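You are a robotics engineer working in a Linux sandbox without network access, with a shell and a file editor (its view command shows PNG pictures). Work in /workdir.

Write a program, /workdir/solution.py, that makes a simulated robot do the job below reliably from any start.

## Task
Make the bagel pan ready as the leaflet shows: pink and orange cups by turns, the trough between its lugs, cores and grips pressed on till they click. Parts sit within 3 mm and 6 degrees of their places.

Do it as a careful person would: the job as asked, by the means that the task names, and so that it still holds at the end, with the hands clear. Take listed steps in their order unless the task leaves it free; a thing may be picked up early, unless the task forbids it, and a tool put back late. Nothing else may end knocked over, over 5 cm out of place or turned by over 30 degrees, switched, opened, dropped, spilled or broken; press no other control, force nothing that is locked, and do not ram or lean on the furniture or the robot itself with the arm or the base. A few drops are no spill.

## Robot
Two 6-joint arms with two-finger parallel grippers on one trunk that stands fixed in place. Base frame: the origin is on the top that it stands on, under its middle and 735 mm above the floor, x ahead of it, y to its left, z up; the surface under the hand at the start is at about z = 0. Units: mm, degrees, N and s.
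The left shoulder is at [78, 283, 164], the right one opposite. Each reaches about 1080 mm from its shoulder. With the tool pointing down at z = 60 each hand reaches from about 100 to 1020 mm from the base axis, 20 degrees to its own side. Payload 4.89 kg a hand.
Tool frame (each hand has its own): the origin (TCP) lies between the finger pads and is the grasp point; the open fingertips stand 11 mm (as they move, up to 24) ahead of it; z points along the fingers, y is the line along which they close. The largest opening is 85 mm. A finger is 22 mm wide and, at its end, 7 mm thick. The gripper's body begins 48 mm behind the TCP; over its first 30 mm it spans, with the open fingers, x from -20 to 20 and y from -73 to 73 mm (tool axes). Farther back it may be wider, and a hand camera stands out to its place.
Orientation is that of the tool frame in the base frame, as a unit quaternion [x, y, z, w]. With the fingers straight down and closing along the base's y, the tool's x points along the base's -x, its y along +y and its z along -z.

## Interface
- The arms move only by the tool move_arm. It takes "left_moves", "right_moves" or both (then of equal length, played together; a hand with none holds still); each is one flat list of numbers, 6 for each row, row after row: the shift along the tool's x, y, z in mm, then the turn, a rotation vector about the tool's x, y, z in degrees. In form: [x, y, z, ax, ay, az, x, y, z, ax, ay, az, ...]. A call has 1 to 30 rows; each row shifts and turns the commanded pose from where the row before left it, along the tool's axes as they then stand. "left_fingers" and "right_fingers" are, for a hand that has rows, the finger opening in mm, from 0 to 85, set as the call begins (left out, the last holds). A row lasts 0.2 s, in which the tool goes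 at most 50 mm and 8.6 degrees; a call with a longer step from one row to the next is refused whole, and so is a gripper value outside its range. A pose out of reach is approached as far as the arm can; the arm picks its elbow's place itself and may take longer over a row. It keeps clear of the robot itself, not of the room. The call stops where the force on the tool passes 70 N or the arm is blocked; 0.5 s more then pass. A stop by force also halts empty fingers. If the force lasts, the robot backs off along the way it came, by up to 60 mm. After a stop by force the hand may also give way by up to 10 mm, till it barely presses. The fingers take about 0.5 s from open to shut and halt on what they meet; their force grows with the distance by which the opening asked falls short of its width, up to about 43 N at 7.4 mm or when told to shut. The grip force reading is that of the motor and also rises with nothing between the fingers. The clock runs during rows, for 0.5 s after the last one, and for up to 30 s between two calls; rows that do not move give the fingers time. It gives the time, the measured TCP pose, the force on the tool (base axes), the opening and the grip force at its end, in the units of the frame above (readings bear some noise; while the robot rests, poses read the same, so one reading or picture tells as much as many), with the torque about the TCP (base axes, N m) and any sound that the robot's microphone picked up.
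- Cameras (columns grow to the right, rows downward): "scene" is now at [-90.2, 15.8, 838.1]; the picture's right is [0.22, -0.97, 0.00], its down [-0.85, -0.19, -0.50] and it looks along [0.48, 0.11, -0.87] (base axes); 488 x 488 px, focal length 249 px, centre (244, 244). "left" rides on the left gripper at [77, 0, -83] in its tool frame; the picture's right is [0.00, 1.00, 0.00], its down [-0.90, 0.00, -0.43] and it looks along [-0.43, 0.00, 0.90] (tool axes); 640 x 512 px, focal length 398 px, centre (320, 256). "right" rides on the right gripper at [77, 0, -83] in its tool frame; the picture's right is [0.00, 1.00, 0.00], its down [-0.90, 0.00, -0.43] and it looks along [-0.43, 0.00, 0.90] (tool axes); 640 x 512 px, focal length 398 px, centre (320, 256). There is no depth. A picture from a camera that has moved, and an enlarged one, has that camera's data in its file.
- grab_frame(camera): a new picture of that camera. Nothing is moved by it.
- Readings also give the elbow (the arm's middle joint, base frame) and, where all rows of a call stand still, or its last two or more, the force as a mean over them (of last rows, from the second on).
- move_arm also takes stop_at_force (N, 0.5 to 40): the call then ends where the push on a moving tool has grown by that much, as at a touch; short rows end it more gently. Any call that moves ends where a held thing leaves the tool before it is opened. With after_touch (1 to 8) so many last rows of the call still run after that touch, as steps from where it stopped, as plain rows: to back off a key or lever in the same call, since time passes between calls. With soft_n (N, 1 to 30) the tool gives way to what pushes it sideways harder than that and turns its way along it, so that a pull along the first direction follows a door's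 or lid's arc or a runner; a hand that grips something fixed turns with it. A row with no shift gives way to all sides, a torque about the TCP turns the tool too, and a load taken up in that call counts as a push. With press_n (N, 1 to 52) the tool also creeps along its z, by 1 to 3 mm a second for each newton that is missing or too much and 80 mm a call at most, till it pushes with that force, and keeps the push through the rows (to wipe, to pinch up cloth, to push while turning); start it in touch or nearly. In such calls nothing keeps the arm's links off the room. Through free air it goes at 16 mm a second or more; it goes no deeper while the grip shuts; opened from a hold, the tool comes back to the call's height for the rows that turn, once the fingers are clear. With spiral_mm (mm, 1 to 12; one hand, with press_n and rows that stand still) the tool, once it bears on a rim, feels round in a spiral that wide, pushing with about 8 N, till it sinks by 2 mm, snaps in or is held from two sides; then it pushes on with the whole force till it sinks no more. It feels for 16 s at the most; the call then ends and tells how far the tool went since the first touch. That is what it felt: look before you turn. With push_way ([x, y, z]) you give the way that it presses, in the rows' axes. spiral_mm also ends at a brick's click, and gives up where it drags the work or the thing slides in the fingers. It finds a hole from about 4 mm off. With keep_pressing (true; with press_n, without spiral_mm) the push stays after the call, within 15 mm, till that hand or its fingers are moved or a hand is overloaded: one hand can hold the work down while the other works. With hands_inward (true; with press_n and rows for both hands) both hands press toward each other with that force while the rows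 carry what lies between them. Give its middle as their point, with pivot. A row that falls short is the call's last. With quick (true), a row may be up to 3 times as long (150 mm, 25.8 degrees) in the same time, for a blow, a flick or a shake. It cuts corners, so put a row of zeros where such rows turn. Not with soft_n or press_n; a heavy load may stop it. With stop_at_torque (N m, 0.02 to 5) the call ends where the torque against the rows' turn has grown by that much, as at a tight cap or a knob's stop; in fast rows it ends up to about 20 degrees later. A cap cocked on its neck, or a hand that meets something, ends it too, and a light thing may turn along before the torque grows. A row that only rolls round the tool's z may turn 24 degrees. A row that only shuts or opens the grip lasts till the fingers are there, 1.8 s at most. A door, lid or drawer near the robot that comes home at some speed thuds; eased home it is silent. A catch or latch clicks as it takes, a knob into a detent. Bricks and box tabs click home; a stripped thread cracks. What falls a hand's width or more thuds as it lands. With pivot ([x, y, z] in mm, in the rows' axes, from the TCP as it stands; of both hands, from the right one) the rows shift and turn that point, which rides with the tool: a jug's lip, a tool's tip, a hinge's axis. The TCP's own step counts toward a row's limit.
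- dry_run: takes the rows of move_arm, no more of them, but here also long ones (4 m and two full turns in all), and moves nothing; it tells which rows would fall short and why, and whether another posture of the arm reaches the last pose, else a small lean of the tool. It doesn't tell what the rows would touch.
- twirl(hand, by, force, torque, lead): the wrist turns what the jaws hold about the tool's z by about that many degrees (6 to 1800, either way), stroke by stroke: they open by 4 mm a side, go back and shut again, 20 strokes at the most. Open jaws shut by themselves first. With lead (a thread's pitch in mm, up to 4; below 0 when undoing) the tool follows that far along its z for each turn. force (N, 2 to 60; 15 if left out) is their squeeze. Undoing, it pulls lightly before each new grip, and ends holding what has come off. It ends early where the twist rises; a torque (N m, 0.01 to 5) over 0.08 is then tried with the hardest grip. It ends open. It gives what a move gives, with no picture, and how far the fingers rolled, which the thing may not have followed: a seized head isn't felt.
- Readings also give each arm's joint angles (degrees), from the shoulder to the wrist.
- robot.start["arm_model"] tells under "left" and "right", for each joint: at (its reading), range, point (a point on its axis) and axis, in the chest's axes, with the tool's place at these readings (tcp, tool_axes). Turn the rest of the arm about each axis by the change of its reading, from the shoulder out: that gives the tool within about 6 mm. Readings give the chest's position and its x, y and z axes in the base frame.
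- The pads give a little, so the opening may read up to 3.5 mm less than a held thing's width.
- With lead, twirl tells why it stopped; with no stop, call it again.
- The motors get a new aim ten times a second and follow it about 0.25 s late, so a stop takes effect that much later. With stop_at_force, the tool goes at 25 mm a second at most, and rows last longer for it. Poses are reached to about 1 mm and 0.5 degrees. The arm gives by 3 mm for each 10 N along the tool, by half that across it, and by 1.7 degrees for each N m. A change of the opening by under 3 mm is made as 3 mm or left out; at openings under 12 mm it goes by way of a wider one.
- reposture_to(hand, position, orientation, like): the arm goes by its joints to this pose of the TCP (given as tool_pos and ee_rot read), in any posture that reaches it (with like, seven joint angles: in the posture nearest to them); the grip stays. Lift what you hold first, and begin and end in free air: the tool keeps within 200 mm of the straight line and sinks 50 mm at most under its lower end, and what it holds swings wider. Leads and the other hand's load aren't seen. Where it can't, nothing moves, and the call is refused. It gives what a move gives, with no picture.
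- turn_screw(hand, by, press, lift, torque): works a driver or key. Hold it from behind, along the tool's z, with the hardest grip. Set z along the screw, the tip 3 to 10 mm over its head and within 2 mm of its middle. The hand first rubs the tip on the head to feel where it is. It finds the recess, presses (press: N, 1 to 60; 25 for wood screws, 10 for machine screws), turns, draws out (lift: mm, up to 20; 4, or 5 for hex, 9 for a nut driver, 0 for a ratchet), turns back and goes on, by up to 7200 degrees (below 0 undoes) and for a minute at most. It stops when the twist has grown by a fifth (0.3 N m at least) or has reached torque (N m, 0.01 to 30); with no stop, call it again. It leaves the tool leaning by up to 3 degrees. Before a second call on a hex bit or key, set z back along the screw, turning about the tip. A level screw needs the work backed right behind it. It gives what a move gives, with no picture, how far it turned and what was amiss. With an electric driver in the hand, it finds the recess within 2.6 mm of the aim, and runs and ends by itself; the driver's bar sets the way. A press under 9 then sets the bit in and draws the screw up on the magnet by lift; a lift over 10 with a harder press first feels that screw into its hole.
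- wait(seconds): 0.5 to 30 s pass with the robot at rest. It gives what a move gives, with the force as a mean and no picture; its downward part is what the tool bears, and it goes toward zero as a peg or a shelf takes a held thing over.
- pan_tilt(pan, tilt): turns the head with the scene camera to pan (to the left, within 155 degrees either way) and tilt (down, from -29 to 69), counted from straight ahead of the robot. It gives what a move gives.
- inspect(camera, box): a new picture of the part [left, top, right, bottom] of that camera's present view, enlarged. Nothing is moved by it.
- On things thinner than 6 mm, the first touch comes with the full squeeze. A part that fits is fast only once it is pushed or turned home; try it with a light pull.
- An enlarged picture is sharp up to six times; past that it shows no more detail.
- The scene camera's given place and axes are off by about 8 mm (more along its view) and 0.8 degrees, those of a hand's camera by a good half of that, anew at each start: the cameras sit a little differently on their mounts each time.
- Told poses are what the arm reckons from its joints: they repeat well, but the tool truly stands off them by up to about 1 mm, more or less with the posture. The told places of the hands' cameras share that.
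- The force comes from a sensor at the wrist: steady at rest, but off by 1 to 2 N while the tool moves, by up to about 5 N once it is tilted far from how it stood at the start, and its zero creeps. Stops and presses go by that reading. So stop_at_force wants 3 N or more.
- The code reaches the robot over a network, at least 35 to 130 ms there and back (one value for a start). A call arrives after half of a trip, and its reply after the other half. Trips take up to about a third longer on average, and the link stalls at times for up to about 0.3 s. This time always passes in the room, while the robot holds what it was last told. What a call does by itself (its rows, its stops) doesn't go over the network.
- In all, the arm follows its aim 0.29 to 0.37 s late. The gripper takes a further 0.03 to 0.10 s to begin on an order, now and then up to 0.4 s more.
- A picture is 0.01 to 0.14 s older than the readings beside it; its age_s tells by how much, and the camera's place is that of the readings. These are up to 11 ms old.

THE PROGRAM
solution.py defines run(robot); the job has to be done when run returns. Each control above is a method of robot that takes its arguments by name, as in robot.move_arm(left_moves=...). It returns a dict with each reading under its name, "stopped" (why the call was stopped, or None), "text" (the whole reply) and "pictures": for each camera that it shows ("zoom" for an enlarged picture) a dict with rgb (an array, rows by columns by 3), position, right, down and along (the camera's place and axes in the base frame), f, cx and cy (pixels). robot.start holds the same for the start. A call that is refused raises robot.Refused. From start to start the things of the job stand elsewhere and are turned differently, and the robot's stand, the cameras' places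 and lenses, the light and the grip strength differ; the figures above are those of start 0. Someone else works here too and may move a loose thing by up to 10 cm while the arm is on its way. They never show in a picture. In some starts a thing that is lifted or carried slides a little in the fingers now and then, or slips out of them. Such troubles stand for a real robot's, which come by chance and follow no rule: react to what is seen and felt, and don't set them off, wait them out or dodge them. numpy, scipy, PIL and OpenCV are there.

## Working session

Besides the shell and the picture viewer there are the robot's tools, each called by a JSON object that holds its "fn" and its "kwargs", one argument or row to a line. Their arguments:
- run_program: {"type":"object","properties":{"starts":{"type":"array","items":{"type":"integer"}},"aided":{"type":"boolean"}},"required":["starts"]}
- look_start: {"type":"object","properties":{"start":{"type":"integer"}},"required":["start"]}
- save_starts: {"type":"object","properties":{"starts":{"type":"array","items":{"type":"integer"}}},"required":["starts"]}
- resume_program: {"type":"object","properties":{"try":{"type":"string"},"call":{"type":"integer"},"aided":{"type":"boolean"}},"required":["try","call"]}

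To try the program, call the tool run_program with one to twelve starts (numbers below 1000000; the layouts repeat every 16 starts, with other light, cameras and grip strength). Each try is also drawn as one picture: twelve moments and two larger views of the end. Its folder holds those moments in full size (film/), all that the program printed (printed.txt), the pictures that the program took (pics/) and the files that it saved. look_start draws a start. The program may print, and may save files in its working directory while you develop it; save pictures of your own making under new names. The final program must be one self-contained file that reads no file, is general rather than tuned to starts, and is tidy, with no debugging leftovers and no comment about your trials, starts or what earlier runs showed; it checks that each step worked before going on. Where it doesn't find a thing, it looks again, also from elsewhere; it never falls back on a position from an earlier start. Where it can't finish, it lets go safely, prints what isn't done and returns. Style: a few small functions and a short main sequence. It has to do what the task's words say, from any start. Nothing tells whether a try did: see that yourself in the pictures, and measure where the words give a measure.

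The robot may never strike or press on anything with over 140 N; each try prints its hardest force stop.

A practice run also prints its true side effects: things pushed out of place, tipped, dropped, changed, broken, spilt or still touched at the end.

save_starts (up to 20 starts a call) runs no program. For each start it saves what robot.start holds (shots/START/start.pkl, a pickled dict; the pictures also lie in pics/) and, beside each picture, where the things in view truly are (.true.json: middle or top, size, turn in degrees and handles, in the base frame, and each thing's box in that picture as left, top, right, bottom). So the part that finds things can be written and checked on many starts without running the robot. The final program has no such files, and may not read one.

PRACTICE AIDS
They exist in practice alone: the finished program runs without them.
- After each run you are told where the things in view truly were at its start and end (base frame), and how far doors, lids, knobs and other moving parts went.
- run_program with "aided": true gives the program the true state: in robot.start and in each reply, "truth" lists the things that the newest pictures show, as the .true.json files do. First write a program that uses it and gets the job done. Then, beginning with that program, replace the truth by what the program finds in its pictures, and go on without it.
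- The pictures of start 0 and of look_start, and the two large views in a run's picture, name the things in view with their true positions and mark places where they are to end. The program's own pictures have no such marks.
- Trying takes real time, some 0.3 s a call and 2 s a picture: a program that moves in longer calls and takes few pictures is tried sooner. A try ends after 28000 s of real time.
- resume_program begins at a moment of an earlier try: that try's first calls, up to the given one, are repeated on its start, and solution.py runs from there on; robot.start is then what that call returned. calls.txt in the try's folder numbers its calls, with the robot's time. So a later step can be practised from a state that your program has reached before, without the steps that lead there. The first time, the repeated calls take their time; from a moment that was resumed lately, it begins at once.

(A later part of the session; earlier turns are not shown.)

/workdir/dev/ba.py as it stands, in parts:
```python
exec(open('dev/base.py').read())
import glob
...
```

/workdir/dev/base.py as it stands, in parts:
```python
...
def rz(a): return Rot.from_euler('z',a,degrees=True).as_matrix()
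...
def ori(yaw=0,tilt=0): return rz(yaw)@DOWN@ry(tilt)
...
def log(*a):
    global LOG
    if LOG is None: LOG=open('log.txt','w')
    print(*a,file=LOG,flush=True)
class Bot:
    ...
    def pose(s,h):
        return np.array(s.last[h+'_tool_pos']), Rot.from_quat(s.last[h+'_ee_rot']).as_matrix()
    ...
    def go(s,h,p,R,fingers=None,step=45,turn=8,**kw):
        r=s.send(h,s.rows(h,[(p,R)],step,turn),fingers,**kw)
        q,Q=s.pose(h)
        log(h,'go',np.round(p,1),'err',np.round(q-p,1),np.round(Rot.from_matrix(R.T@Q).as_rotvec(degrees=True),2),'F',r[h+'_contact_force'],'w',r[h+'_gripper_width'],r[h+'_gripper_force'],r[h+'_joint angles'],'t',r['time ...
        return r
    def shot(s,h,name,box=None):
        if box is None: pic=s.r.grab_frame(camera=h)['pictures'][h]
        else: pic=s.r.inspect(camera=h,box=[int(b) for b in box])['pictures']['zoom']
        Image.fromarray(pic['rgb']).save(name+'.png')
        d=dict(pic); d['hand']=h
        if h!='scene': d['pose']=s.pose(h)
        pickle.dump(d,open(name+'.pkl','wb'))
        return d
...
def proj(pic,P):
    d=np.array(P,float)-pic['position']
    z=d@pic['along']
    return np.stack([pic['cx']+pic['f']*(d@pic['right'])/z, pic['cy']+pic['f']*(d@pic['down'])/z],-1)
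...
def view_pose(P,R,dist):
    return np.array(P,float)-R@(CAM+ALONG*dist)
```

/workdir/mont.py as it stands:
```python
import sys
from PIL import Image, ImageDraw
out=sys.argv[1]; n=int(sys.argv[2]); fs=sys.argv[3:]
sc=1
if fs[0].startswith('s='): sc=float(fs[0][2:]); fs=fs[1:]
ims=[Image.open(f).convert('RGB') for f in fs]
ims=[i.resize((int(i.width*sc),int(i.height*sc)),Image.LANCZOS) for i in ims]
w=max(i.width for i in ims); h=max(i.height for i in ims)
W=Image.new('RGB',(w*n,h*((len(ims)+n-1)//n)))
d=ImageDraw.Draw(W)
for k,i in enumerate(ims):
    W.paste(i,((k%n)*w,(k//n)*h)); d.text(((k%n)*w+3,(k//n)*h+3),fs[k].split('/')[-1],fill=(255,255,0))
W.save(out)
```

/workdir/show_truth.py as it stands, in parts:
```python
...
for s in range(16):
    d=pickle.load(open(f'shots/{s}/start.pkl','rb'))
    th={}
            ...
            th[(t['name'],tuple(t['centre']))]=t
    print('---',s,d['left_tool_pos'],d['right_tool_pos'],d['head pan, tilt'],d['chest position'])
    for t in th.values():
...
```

```bash
cd /workdir; r=runs/005_start1; cut -c1-260 $r/log.txt; python3 mont.py pics/m.png 4 s=0.75 $r/g?z.png $r/c?z.png $r/c1.png $r/h*.png $r/fing.png
```

```text
left go [450 200 400] err [ 0.1  0.2 -0.6] [ 0.11 -0.11  0.  ] F [0.0, 0.3, 0.1] w 85.2 0.0 [11.9, -8.3, 0.0, 90.0, 81.9, 89.9, 12.0] t 1.7 []
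right go [ 450 -272  400] err [ 0.  -0.3 -0.6] [ 0.   -0.23  0.11] F [-0.3, 0.1, -0.4] w 85.2 0.1 [2.0, -12.6, 0.0, 93.4, 81.0, 90.0, 2.1] t 2.9 []
right go [ 522.3 -371.7  133.6] err [-1.4  0.1  0.2] [-0.21  0.14  0.  ] F [0.5, -0.1, 0.1] w 85.2 0.0 [-10.8, 2.1, 0.0, 120.8, 122.5, 90.0, -68.9] t 5.3 []
right go [ 500.4 -406.7  118.5] err [-0.   0.   0.2] [-0.29  0.26 -0.23] F [2.0, 0.6, 0.1] w 85.2 0.0 [-27.5, -3.8, 0.0, 132.3, 129.8, 70.3, -85.5] t 8.1 []
right go [ 567.7 -353.   130.9] err [-13.7  -1.2   1.4] [-0.26 -0.54 -0.41] F [0.4, 1.4, -0.7] w 85.2 0.1 [-6.7, 19.3, 0.0, 96.6, 91.2, 92.6, -6.5] t 13.3 ['the right wrist leant on something, up to 50 N', 'stops so far: 1', 'stopped in row 10 (right hand): th
right go [ 567.6 -299.3  118.5] err [0.5 0.3 0.7] [-0.24  0.41 -0.24] F [-1.6, -0.1, 1.2] w 85.2 0.1 [5.8, 18.1, 0.0, 102.6, 108.6, 105.5, 129.2] t 18.6 ['stops so far: 1']
right go [ 256.2 -304.   151.6] err [-0.3  2.2  0.6] [ 0.02 -0.51  0.36] F [0.6, 0.3, -0.4] w 85.2 0.0 [-4.2, -44.4, 0.0, 145.2, 100.5, 90.4, 118.2] t 22.4 ['stops so far: 1']
right go [ 268.  -348.9  150.9] err [0.4 0.1 0.3] [-0.11  0.05 -0.28] F [0.7, 2.3, -1.1] w 85.2 0.0 [-24.6, -27.9, 0.0, 136.9, 83.8, 85.8, 8.2] t 26.9 ['stops so far: 1']
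right go [ 313.  -379.2  125.3] err [-0.4 -0.4 -0. ] [-0.1   0.04  0.22] F [0.2, 1.9, -0.9] w 85.2 0.1 [-26.1, -17.5, 0.0, 135.3, 93.1, 86.8, -172.7] t 33.7 ['stops so far: 1']
right go [ 350 -250  250] err [ 0.3 -0.8  0.5] [-0.23 -0.11  0.11] F [-0.3, -0.1, -0.8] w 85.2 0.2 [6.6, -25.2, 0.0, 123.4, 98.4, 89.8, 6.7] t 39.7 ['stops so far: 1']
right go [ 350 -200  150] err [-0.6  0.1  0.8] [-0.11  0.    0.11] F [0.8, 0.6, 0.0] w 85.2 0.1 [15.6, -14.9, 0.0, 132.6, 117.7, 89.9, 15.6] t 41.0 ['stops so far: 1']
left go [350 250 300] err [ 0.3 -0.3 -0.3] [-0.    0.16 -0.16] F [0.7, 0.1, 0.9] w 85.2 0.0 [7.1, -25.5, 0.0, 116.3, 90.9, 90.2, -82.8] t 44.2 ['stops so far: 1']
left go [350.   82.4 311.5] err [-0.5  0.2  1.2] [0.15 0.2  0.11] F [0.8, -1.5, 0.7] w 85.2 0.2 [1.1, -26.1, 0.0, 130.3, 105.4, 35.2, -88.4] t 46.3 ['stops so far: 1']
right go [ 350 -200  150] err [0.3 0.4 0. ] [ 0.34  0.   -0.46] F [0.5, 0.1, -0.4] w 85.2 0.0 [15.9, -14.5, 0.0, 132.4, 117.8, 90.3, 15.4] t 47.2 ['stops so far: 1']
right go [ 350 -200  150] err [0.4 0.4 0.3] [0.32 0.   0.4 ] F [0.4, 0.0, -0.2] w 85.2 0.1 [15.6, -14.5, 0.0, 132.3, 117.5, 89.9, 106.0] t 51.7 ['stops so far: 1']
right go [ 350 -200  150] err [-0.4 -0.2  0.1] [-0.16 -0.   -0.16] F [0.2, 0.5, -0.6] w 24.8 0.1 [15.6, -14.9, 0.0, 132.8, 118.1, 90.1, 105.4] t 54.6 ['stops so far: 1']
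right go [ 350 -200  150] err [-0.4 -0.1 -0.3] [-0.   -0.16 -0.  ] F [0.5, 0.0, -0.7] w 62.0 0.0 [15.4, -14.9, 0.0, 132.7, 117.9, 89.8, -74.6] t 61.3 ['stops so far: 1']
right go [ 350 -200  150] err [-0.4 -0.2 -0.4] [0.11 0.   0.  ] F [-0.2, 0.1, -0.1] w 24.8 0.0 [15.7, -14.7, 0.0, 132.6, 117.9, 90.1, 15.7] t 65.8 ['stops so far: 1']
```

View /workdir/pics/m.png

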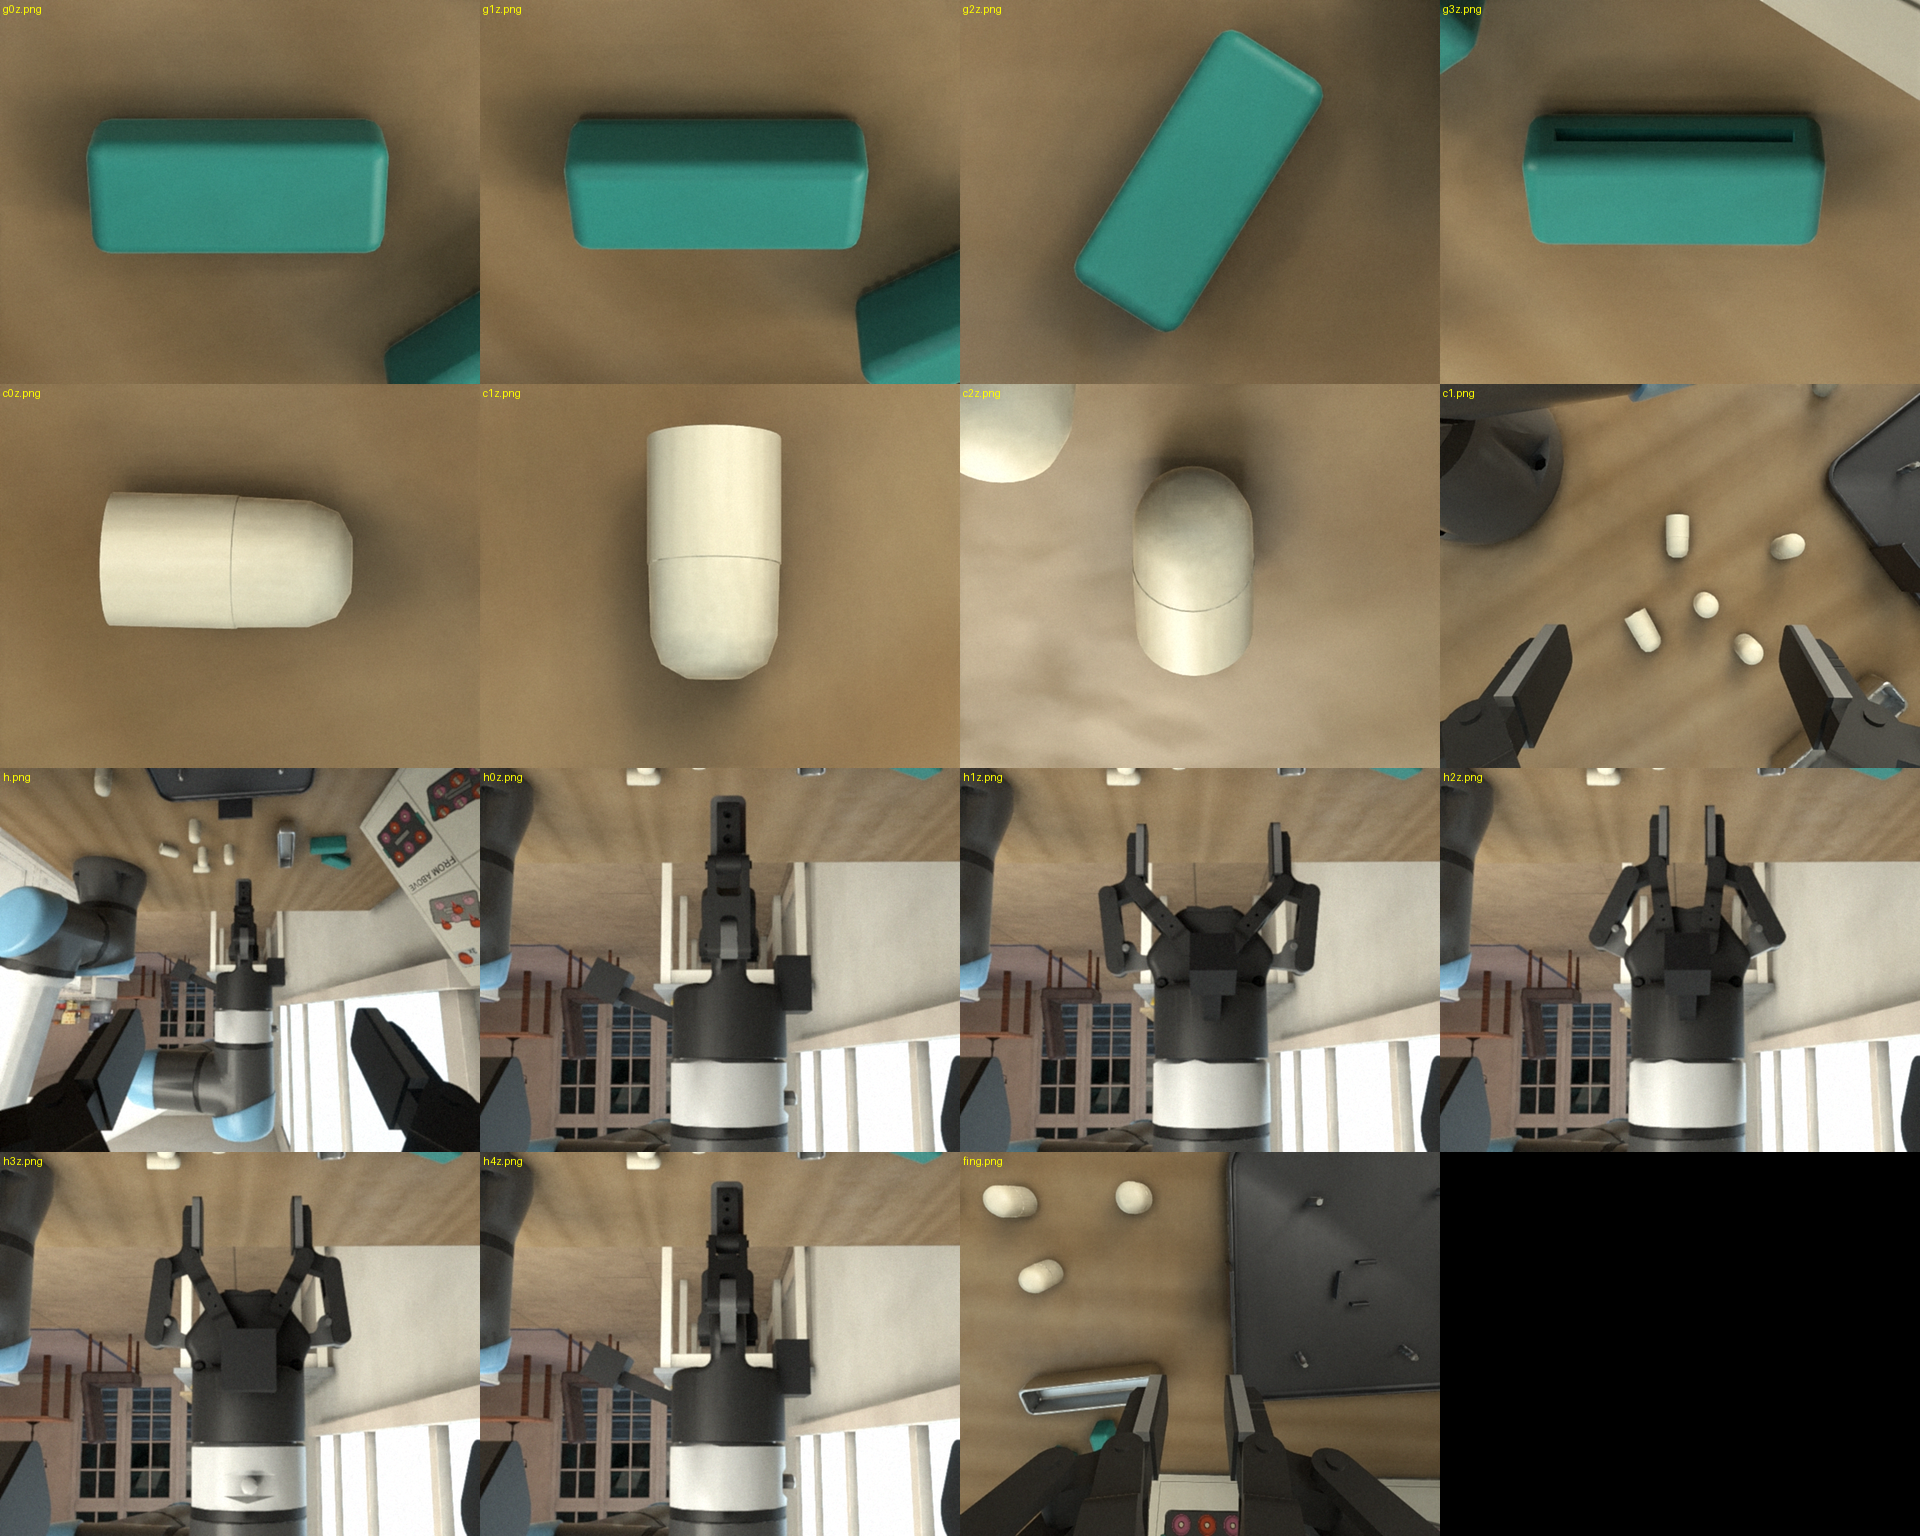

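```bash
cd /workdir; cat > dev/m1.py <<'E'
exec(open('dev/base.py').read())
r='runs/005_start1/'
outs=[]
for n in ['h0z','h4z','h1z','h2z']:
    z=pickle.load(open(r+n+'.pkl','rb')); print(z['f'])
    # rectify onto plane y=-200, 3 px/mm
    xs=np.arange(-130,110,.4); zs=np.arange(-180,35,.4)
    X,Zt=np.meshgrid(xs,zs)
    P=np.stack([350+X,-200+0*X,150-Zt],-1)
    uv=proj(z,P).astype(np.float32)-.5
    im=cv2.remap(z['rgb'],uv[...,0],uv[...,1],cv2.INTER_CUBIC)
    im=(255*(im/255.)**.6).astype(np.uint8)
    for x in range(-120,110,20):
        u=int((x+130)/.4); cv2.line(im,(u,0),(u,999),(0,255,0),1); cv2.putText(im,str(x),(u+2,10),0,.4,(255,255,0))
    for x in range(-180,35,20):
        u=int((x+180)/.4); cv2.line(im,(0,u),(999,u),(0,255,0),1); cv2.putText(im,str(x),(2,u-2),0,.4,(255,255,0))
    outs.append(im)
Image.fromarray(np.vstack([np.hstack(outs[:2]),np.hstack(outs[2:])])).save('pics/m.png')
# top-down scene views
outs=[]
for s in range(16):
    d=pickle.load(open(f'shots/{s}/start.pkl','rb')); z=d['pictures']['scene']
    print(s,z['f'],d['pictures']['left']['f'],d['pictures']['right']['f'],z['position'],d['pictures']['left']['position']-d['left_tool_pos'],d['pictures']['right']['position']-d['right_tool_pos'],d['arm_model']['left']['point'][0],d['arm_model']['right']['point'][0])
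    X,Y=np.meshgrid(np.arange(950,-350,-4.),np.arange(950,-950,-4.),indexing='ij')
    uv=proj(z,np.stack([X,Y,0*X],-1)).astype(np.float32)-.5
    im=cv2.remap(z['rgb'],uv[...,0],uv[...,1],cv2.INTER_CUBIC)
    for x in range(-200,950,200):
        u=int((950-x)/4); cv2.line(im,(0,u),(999,u),(0,255,0),1); cv2.putText(im,str(x),(2,u-2),0,.4,(255,255,0))
    for x in range(-800,950,200):
        u=int((950-x)/4); cv2.line(im,(u,0),(u,999),(0,255,0),1); cv2.putText(im,str(x),(u+2,10),0,.4,(255,255,0))
    outs.append(im)
Image.fromarray(np.vstack([np.hstack(outs[i:i+4]) for i in range(0,16,4)])).save('pics/m2.png')
E
python3 dev/m1.py
```

```text
795.5
795.5
795.5
795.5
0 249.3 397.7 397.7 [-90.2  15.8 838.1] [-76.8   0.2  82.8] [-76.5  -0.9  82.9] [60.0, 420.0, 0.0] [60.0, -420.0, 0.0]
1 214.0 397.7 397.7 [-92.7  -3.9 834.4] [-77.2   0.1  82.6] [-76.4   1.1  82.6] [60.0, 420.0, 0.0] [60.0, -420.0, 0.0]
2 209.0 397.7 397.7 [-9.480e+01 -8.000e-01  8.325e+02] [-76.5   0.3  82.8] [-77.3  -0.9  82.8] [60.0, 420.0, 0.0] [60.0, -420.0, 0.0]
3 217.1 397.7 397.7 [-95.1  -5.4 832.4] [-77.   -0.3  82.9] [-77.1   0.9  83.2] [60.0, 420.0, 0.0] [60.0, -420.0, 0.0]
4 211.9 397.7 397.7 [-88.    3.2 838.7] [-76.6   0.3  82.8] [-77.3  -0.8  83.2] [60.0, 420.0, 0.0] [60.0, -420.0, 0.0]
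5 248.4 397.7 397.7 [-97.7  -4.6 830.5] [-76.6  -0.2  82.8] [-77.5  -0.9  82.8] [60.0, 420.0, 0.0] [60.0, -420.0, 0.0]
6 224.9 397.7 397.7 [-94.1   8.3 833.6] [-76.5   0.2  82.7] [-78.   -0.6  82.8] [60.0, 420.0, 0.0] [60.0, -420.0, 0.0]
7 207.7 397.7 397.7 [-98.1  12.2 831. ] [-76.8   0.2  82.9] [-77.7  -0.9  82.8] [60.0, 420.0, 0.0] [60.0, -420.0, 0.0]
8 200.6 397.7 397.7 [-95.6  -4.9 832. ] [-76.9   0.3  83. ] [-76.4  -0.5  82.3] [60.0, 420.0, 0.0] [60.0, -420.0, 0.0]
9 199.0 397.7 397.7 [-94.7  11.1 833.3] [-76.6  -0.5  82.8] [-78.   -0.6  82.7] [60.0, 420.0, 0.0] [60.0, -420.0, 0.0]
10 215.1 397.7 397.7 [-82.2  11.8 845.7] [-77.1   0.   82.7] [-76.    0.5  82.5] [60.0, 420.0, 0.0] [60.0, -420.0, 0.0]
11 185.0 397.7 397.7 [-88.5  -4.  838.2] [-76.9   0.2  82.9] [-76.6  -0.7  83. ] [60.0, 420.0, 0.0] [60.0, -420.0, 0.0]
12 231.2 397.7 397.7 [-94.4   6.4 833.1] [-77.    0.2  83. ] [-75.9   0.6  82.9] [60.0, 420.0, 0.0] [60.0, -420.0, 0.0]
13 247.3 397.7 397.7 [-83.4  16.2 845.2] [-77.1   0.5  82.7] [-75.5   0.2  82.9] [60.0, 420.0, 0.0] [60.0, -420.0, 0.0]
14 196.8 397.7 397.7 [-87.8 -18.2 841. ] [-76.9  -0.4  82.9] [-77.2   1.1  82.6] [60.0, 420.0, 0.0] [60.0, -420.0, 0.0]
15 217.3 397.7 397.7 [-99.3  -3.  829.1] [-77.   -0.2  82.8] [-77.    1.   82.8] [60.0, 420.0, 0.0] [60.0, -420.0, 0.0]
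```

View /workdir/pics/m.png

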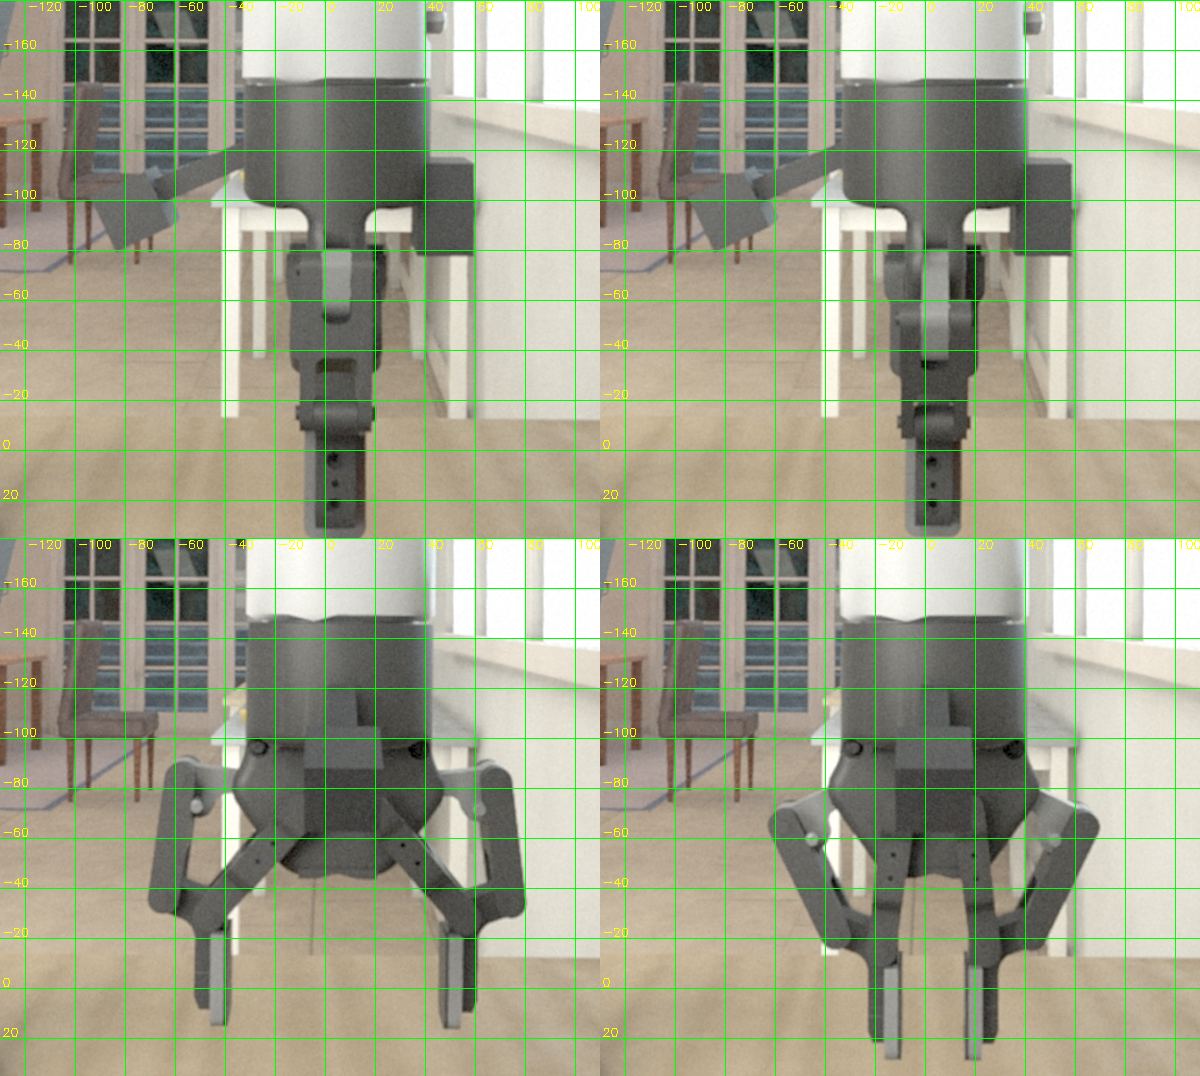

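View /workdir/pics/m2.png

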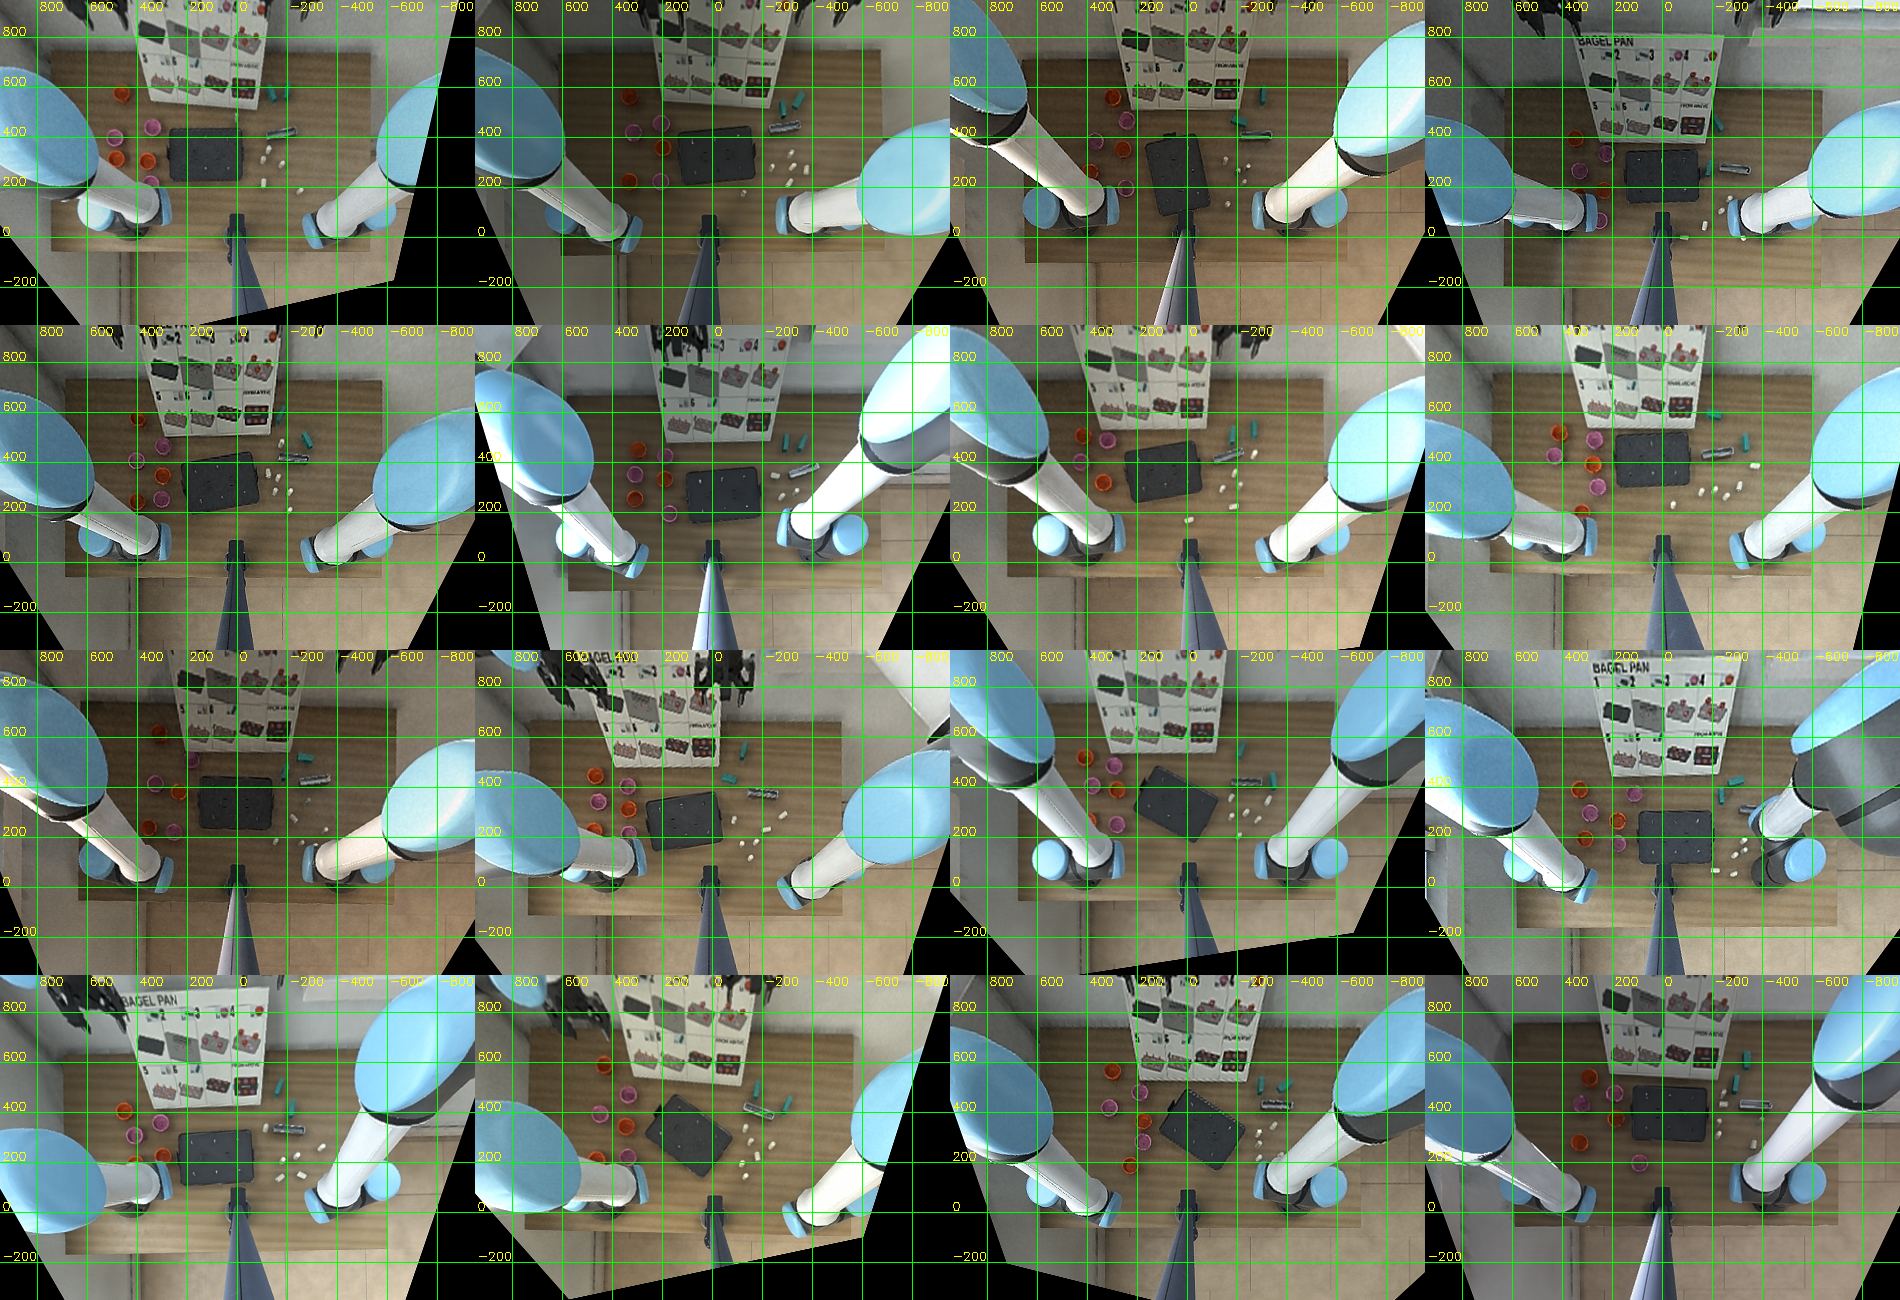

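```bash
cd /workdir; cat > dev/e4.py <<'E'
import re
def dry(b,h,way):
    p,R=b.pose(h); rows=[]
    for q,Q in way:
        q=np.array(q,float)
        rows+=list(R.T@(q-p))+list(Rot.from_matrix(R.T@Q).as_rotvec(degrees=True)); p,R=q,Q
    return b.r.dry_run(**{h+'_moves':[float(v) for v in rows]})['text']
def short(t):
    if 'every row' in t: return 'ok'
    m=re.search(r'\(row (\d+): ([^;]*); short by ([\d.]+) mm and ([\d.]+)',t)
    return f'r{m[1]}:{m[2][-22:]}:{m[3]}/{m[4]}' if m else t
def probe(b,h,P,yaws,tilts,via):
    for tilt in tilts:
        out=[]
        for yaw in yaws:
            R=ori(yaw,tilt); P=np.array(P,float)
            out.append(f'{yaw}:'+short(dry(b,h,[(via,ori(yaw/2,0)),(via,R),(P+[0,0,70],R),(P,R)])))
        log(h,P,'tilt',tilt,' | '.join(out))
def run(robot):
    b=Bot(robot)
    b.go('left',[420,350,400],ori(0))
    b.go('right',[420,-350,400],ori(0))
    b.go('left',[350,380,300],ori(0),70)
    b.go('right',[350,-380,300],ori(0),30)
    probe(b,'left',[57,247,32],[-180,-135,-90,-45,0,45,90],[0,25,-25],[230,200,150])
    probe(b,'left',[153,329,32],[-180,-135,-90,-45,0,45,90],[0,25,-25],[300,250,150])
    probe(b,'right',[57,247,32],[-45,0,45,90,135,180],[0],[230,50,150])
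    probe(b,'right',[-4,-84,30],[-60,-10,35,80,125,170,215],[0,25,-25],[200,-150,150])
    probe(b,'right',[41,-167,30],[-60,-10,35,80,125,170,215],[0,-25],[200,-150,150])
    probe(b,'right',[92,0,60],[-78,12,102,192],[0,25,-25],[250,0,150])
    probe(b,'left',[92,0,60],[-168,-78,12,102],[0,25,-25],[250,0,150])
    R=ori(170,-45)
    b.go('right',[300,-50,250],ori(90))
    b.go('right',view_pose([0,0,90],R,330),R)
    b.shot('right','mast1')
    b.go('right',[250,-200,250],ori(110))
    R=ori(115,-45)
    b.go('right',view_pose([0,0,90],R,300),R)
    b.shot('right','mast2')
E
cat dev/base.py dev/e4.py > solution.py
```

```text
(no output)
```

{"fn": "run_program", "kwargs": {
  "starts": [1]
}}

```text
start 1: the program ran to its end; ended at 24 s after 117 calls; force stops 0; side effects: none; picture: runs/006_start1/film.png
truly, at the start (base frame, mm): bagel pan middle [327.0, -31.0, 20.0], turned -85.0 degrees; pink ring cup middle [221.0, 185.0, 12.0], turned -72.0 degrees; orange ring cup middle [351.0, 175.0, 12.0], turned -87.0 degrees; pink ring cup middle [410.0, 286.0, 12.0], turned 9.0 degrees; orange ring cup middle [223.0, 305.0, 12.0], turned -104.0 degrees; pink ring cup middle [443.0, 179.0, 12.0], turned -79.0 degrees; orange ring cup middle [550.0, 300.0, 12.0], turned -171.0 degrees; steam trough middle [426.0, -295.0, 12.0], turned -82.0 degrees; centre core middle [215.0, -313.0, 10.0], turned -34.0 degrees; centre core middle [265.0, -380.0, 10.0], turned -5.0 degrees; centre core middle [324.0, -316.0, 17.0], turned -103.0 degrees; handle grip middle [500.0, -290.0, 13.0], turned -84.0 degrees; handle grip middle [534.0, -353.0, 9.0], turned 58.0 degrees; leaflet middle [624.0, -39.0, 133.0], turned -95.0 degrees
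truly, at the end (base frame, mm): bagel pan middle [327.0, -31.0, 20.0], turned -85.0 degrees; pink ring cup middle [221.0, 185.0, 12.0], turned -72.0 degrees; orange ring cup middle [351.0, 175.0, 12.0], turned -87.0 degrees; pink ring cup middle [410.0, 286.0, 12.0], turned 9.0 degrees; orange ring cup middle [223.0, 305.0, 12.0], turned -104.0 degrees; pink ring cup middle [443.0, 179.0, 12.0], turned -79.0 degrees; orange ring cup middle [550.0, 300.0, 12.0], turned -171.0 degrees; steam trough middle [426.0, -295.0, 12.0], turned -82.0 degrees; centre core middle [174.0, -134.0, 17.0], turned -111.0 degrees; centre core middle [324.0, -316.0, 17.0], turned -103.0 degrees; handle grip middle [500.0, -290.0, 13.0], turned -84.0 degrees; handle grip middle [534.0, -353.0, 9.0], turned 58.0 degrees
```

```bash
cd /workdir; r=runs/006_start1; grep -v " go " $r/log.txt | cut -c1-420; python3 mont.py pics/m.png 2 $r/mast1.png $r/mast2.png
```

```text
left [ 57. 247.  32.] tilt 0 -180:r3: meet the robot's body:49.0/0.0 | -135:r3: meet the robot's body:83.0/0.0 | -90:r3: meet the robot's body:75.0/0.0 | -45:r3: meet the robot's body:86.0/0.0 | 0:r3: meet the robot's body:74.0/0.0 | 45:r3: meet the robot's body:83.0/0.0 | 90:r3: meet the robot's body:75.0/0.0
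left [ 57. 247.  32.] tilt 25 -180:r3: meet the robot's body:36.0/0.0 | -135:ok | -90:ok | -45:r4: meet the robot's body:66.0/0.0 | 0:r3: meet the robot's body:57.0/0.0 | 45:r3: meet the robot's body:142.0/0.0 | 90:r3: meet the robot's body:170.0/0.0
left [ 57. 247.  32.] tilt -25 -180:r3: meet the robot's body:57.0/0.0 | -135:r3: meet the robot's body:142.0/0.0 | -90:r3: meet the robot's body:170.0/0.0 | -45:r3: meet the robot's body:181.0/0.0 | 0:r3: meet the robot's body:36.0/0.0 | 45:ok | 90:ok
left [153. 329.  32.] tilt 0 -180:r3:(1 is at the shoulder):120.0/1.0 | -135:r3: meet the robot's body:61.0/0.0 | -90:r3: meet the robot's body:83.0/0.0 | -45:r3: meet the robot's body:71.0/0.0 | 0:r3: meet the robot's body:85.0/0.0 | 45:r3: meet the robot's body:66.0/0.0 | 90:r3: meet the robot's body:83.0/0.0
left [153. 329.  32.] tilt 25 -180:r3: meet the robot's body:134.0/0.0 | -135:r3: meet the robot's body:35.0/0.0 | -90:r3: meet the robot's body:7.0/0.0 | -45:r3: meet the robot's body:16.0/0.0 | 0:r3: meet the robot's body:31.0/0.0 | 45:r3: meet the robot's body:87.0/0.0 | 90:r3: meet the robot's body:141.0/0.0
left [153. 329.  32.] tilt -25 -180:r3:(1 is at the shoulder):151.0/0.0 | -135:r3: meet the robot's body:88.0/0.0 | -90:r3: meet the robot's body:141.0/0.0 | -45:r3: meet the robot's body:149.0/0.0 | 0:r3: meet the robot's body:134.0/0.0 | 45:r3: meet the robot's body:35.0/0.0 | 90:r3: meet the robot's body:7.0/0.0
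right [ 57. 247.  32.] tilt 0 -45:r3:uld meet the other arm:164.0/0.0 | 0:r3:uld meet the other arm:137.0/0.0 | 45:r3:uld meet the other arm:140.0/0.0 | 90:r3:uld meet the other arm:129.0/0.0 | 135:r3:uld meet the other arm:129.0/0.0 | 180:r3:uld meet the other arm:137.0/0.0
right [ -4. -84.  30.] tilt 0 -60:r3: meet the robot's body:44.0/0.0 | -10:r4: meet the robot's body:53.0/0.0 | 35:ok | 80:ok | 125:ok | 170:r4: meet the robot's body:50.0/0.0 | 215:r2:(1 is at the shoulder):1.0/3.0
right [ -4. -84.  30.] tilt 25 -60:r4: meet the robot's body:39.0/0.0 | -10:r4: meet the robot's body:6.0/0.0 | 35:r3: meet the robot's body:14.0/0.0 | 80:r3: meet the robot's body:14.0/0.0 | 125:r3: meet the robot's body:72.0/0.0 | 170:r3: meet the robot's body:21.0/0.0 | 215:ok
right [ -4. -84.  30.] tilt -25 -60:r3: meet the robot's body:91.0/0.0 | -10:r3: meet the robot's body:22.0/0.0 | 35:ok | 80:r3: meet the robot's body:94.0/0.0 | 125:r4: meet the robot's body:31.0/0.0 | 170:r4: meet the robot's body:4.0/0.0 | 215:r2:(1 is at the shoulder):1.0/4.0
right [  41. -167.   30.] tilt 0 -60:ok | -10:ok | 35:ok | 80:ok | 125:ok | 170:ok | 215:r2:(1 is at the shoulder):1.0/3.0
right [  41. -167.   30.] tilt -25 -60:ok | -10:ok | 35:r3: meet the robot's body:88.0/0.0 | 80:r3: meet the robot's body:103.0/0.0 | 125:r3: meet the robot's body:77.0/0.0 | 170:ok | 215:r2:(1 is at the shoulder):1.0/4.0
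right [92.  0. 60.] tilt 0 -78:ok | 12:r4: meet the robot's body:34.0/0.0 | 102:ok | 192:ok
right [92.  0. 60.] tilt 25 -78:ok | 12:ok | 102:ok | 192:r3: meet the robot's body:7.0/0.0
right [92.  0. 60.] tilt -25 -78:ok | 12:r3: meet the robot's body:30.0/0.0 | 102:ok | 192:ok
left [92.  0. 60.] tilt 0 -168:ok | -78:r4: meet the robot's body:6.0/0.0 | 12:r4: meet the robot's body:31.0/0.0 | 102:r4: meet the robot's body:6.0/0.0
left [92.  0. 60.] tilt 25 -168:r3: meet the robot's body:11.0/0.0 | -78:r4: meet the robot's body:7.0/0.0 | 12:ok | 102:r4: meet the robot's body:19.0/0.0
left [92.  0. 60.] tilt -25 -168:ok | -78:r4: meet the robot's body:19.0/0.0 | 12:r3: meet the robot's body:31.0/0.0 | 102:r4: meet the robot's body:7.0/0.0
```

View /workdir/pics/m.png

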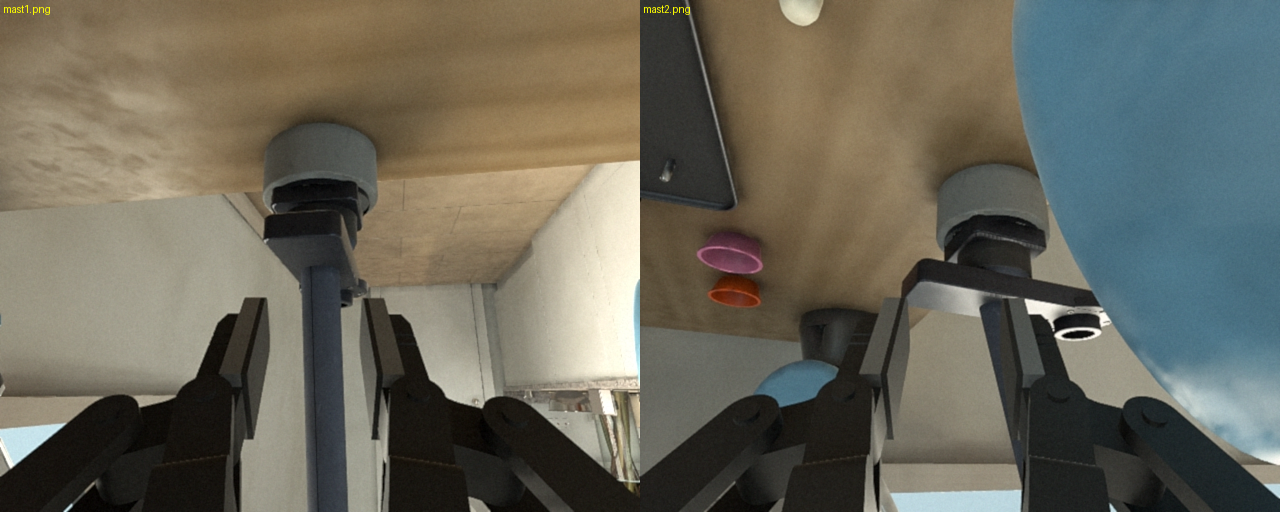

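```bash
cd /workdir; cat > dev/e5.py <<'E'
import re
def dry(b,h,way):
    p,R=b.pose(h); rows=[]
    for q,Q in way:
        q=np.array(q,float)
        rows+=list(R.T@(q-p))+list(Rot.from_matrix(R.T@Q).as_rotvec(degrees=True)); p,R=q,Q
    return b.r.dry_run(**{h+'_moves':[float(v) for v in rows]})['text']
def run(robot):
    b=Bot(robot)
    b.go('left',[420,350,400],ori(0))
    b.go('right',[420,-350,400],ori(0))
    b.go('left',[380,420,300],ori(0),70)
    b.go('right',[380,-420,300],ori(0),30)
    rng=np.random.default_rng(0); out=[]
    for k in range(700):
        h=['left','right'][k%2]; s=1 if h=='right' else -1
        B=np.array([60,-420*s,0.]); kind='base' if k<450 else 'mast'
        z=rng.choice([30,30,60,120,200])
        tilt=rng.choice([0,0,-40,-25,20,35,50])
        if kind=='base':
            az=s*rng.uniform(0,50); d=rz(az)[:,0]
            yaw=az+(rng.uniform(-160,160) if rng.random()<.6 else rng.uniform(-50,50))
            A=B+d*450+[0,0,z]; T=B+d*60+[0,0,z]
        else:
            az=-s*rng.uniform(-20,90); d=rz(az)[:,0]
            yaw=s*40+rng.uniform(-150,150)
            A=d*(330 if abs(az)<45 else 190)+[0,0,z]; T=np.array([0,0,z])
        R=ori(yaw,tilt); V=[400,-250*s,250]
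        t=dry(b,h,[(V,ori(yaw/2,0)),(V,R),(A,R),(T,R)])
        out.append((h,kind,A,T,yaw,tilt,t))
    pickle.dump((out,b.last),open('dry.pkl','wb'))
E
cat dev/base.py dev/e5.py > solution.py
```

```text
(no output)
```

{"fn": "run_program", "kwargs": {
  "starts": [1]
}}

```text
start 1: the program ran to its end; ended at 48 s after 704 calls; force stops 0; side effects: none; picture: runs/007_start1/film.png
truly, at the start (base frame, mm): bagel pan middle [327.0, -31.0, 20.0], turned -85.0 degrees; pink ring cup middle [221.0, 185.0, 12.0], turned -72.0 degrees; orange ring cup middle [351.0, 175.0, 12.0], turned -87.0 degrees; pink ring cup middle [410.0, 286.0, 12.0], turned 9.0 degrees; orange ring cup middle [223.0, 305.0, 12.0], turned -104.0 degrees; pink ring cup middle [443.0, 179.0, 12.0], turned -79.0 degrees; orange ring cup middle [550.0, 300.0, 12.0], turned -171.0 degrees; steam trough middle [426.0, -295.0, 12.0], turned -82.0 degrees; centre core middle [215.0, -313.0, 10.0], turned -34.0 degrees; centre core middle [265.0, -380.0, 10.0], turned -5.0 degrees; centre core middle [324.0, -316.0, 17.0], turned -103.0 degrees; handle grip middle [500.0, -290.0, 13.0], turned -84.0 degrees; handle grip middle [534.0, -353.0, 9.0], turned 58.0 degrees; leaflet middle [624.0, -39.0, 133.0], turned -95.0 degrees
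truly, at the end (base frame, mm): bagel pan middle [327.0, -31.0, 20.0], turned -85.0 degrees; pink ring cup middle [221.0, 185.0, 12.0], turned -72.0 degrees; orange ring cup middle [351.0, 175.0, 12.0], turned -87.0 degrees; pink ring cup middle [410.0, 286.0, 12.0], turned 9.0 degrees; orange ring cup middle [223.0, 305.0, 12.0], turned -104.0 degrees; pink ring cup middle [443.0, 179.0, 12.0], turned -79.0 degrees; orange ring cup middle [550.0, 300.0, 12.0], turned -171.0 degrees; steam trough middle [426.0, -295.0, 12.0], turned -82.0 degrees; centre core middle [275.0, -325.0, 17.0], turned -91.0 degrees; centre core middle [272.0, -243.0, 17.0], turned -110.0 degrees; centre core middle [265.0, -380.0, 10.0], turned -5.0 degrees; centre core middle [324.0, -316.0, 17.0], turned -103.0 degrees; handle grip middle [500.0, -290.0, 13.0], turned -84.0 degrees; handle grip middle [534.0, -353.0, 9.0], turned 58.0 degrees
```

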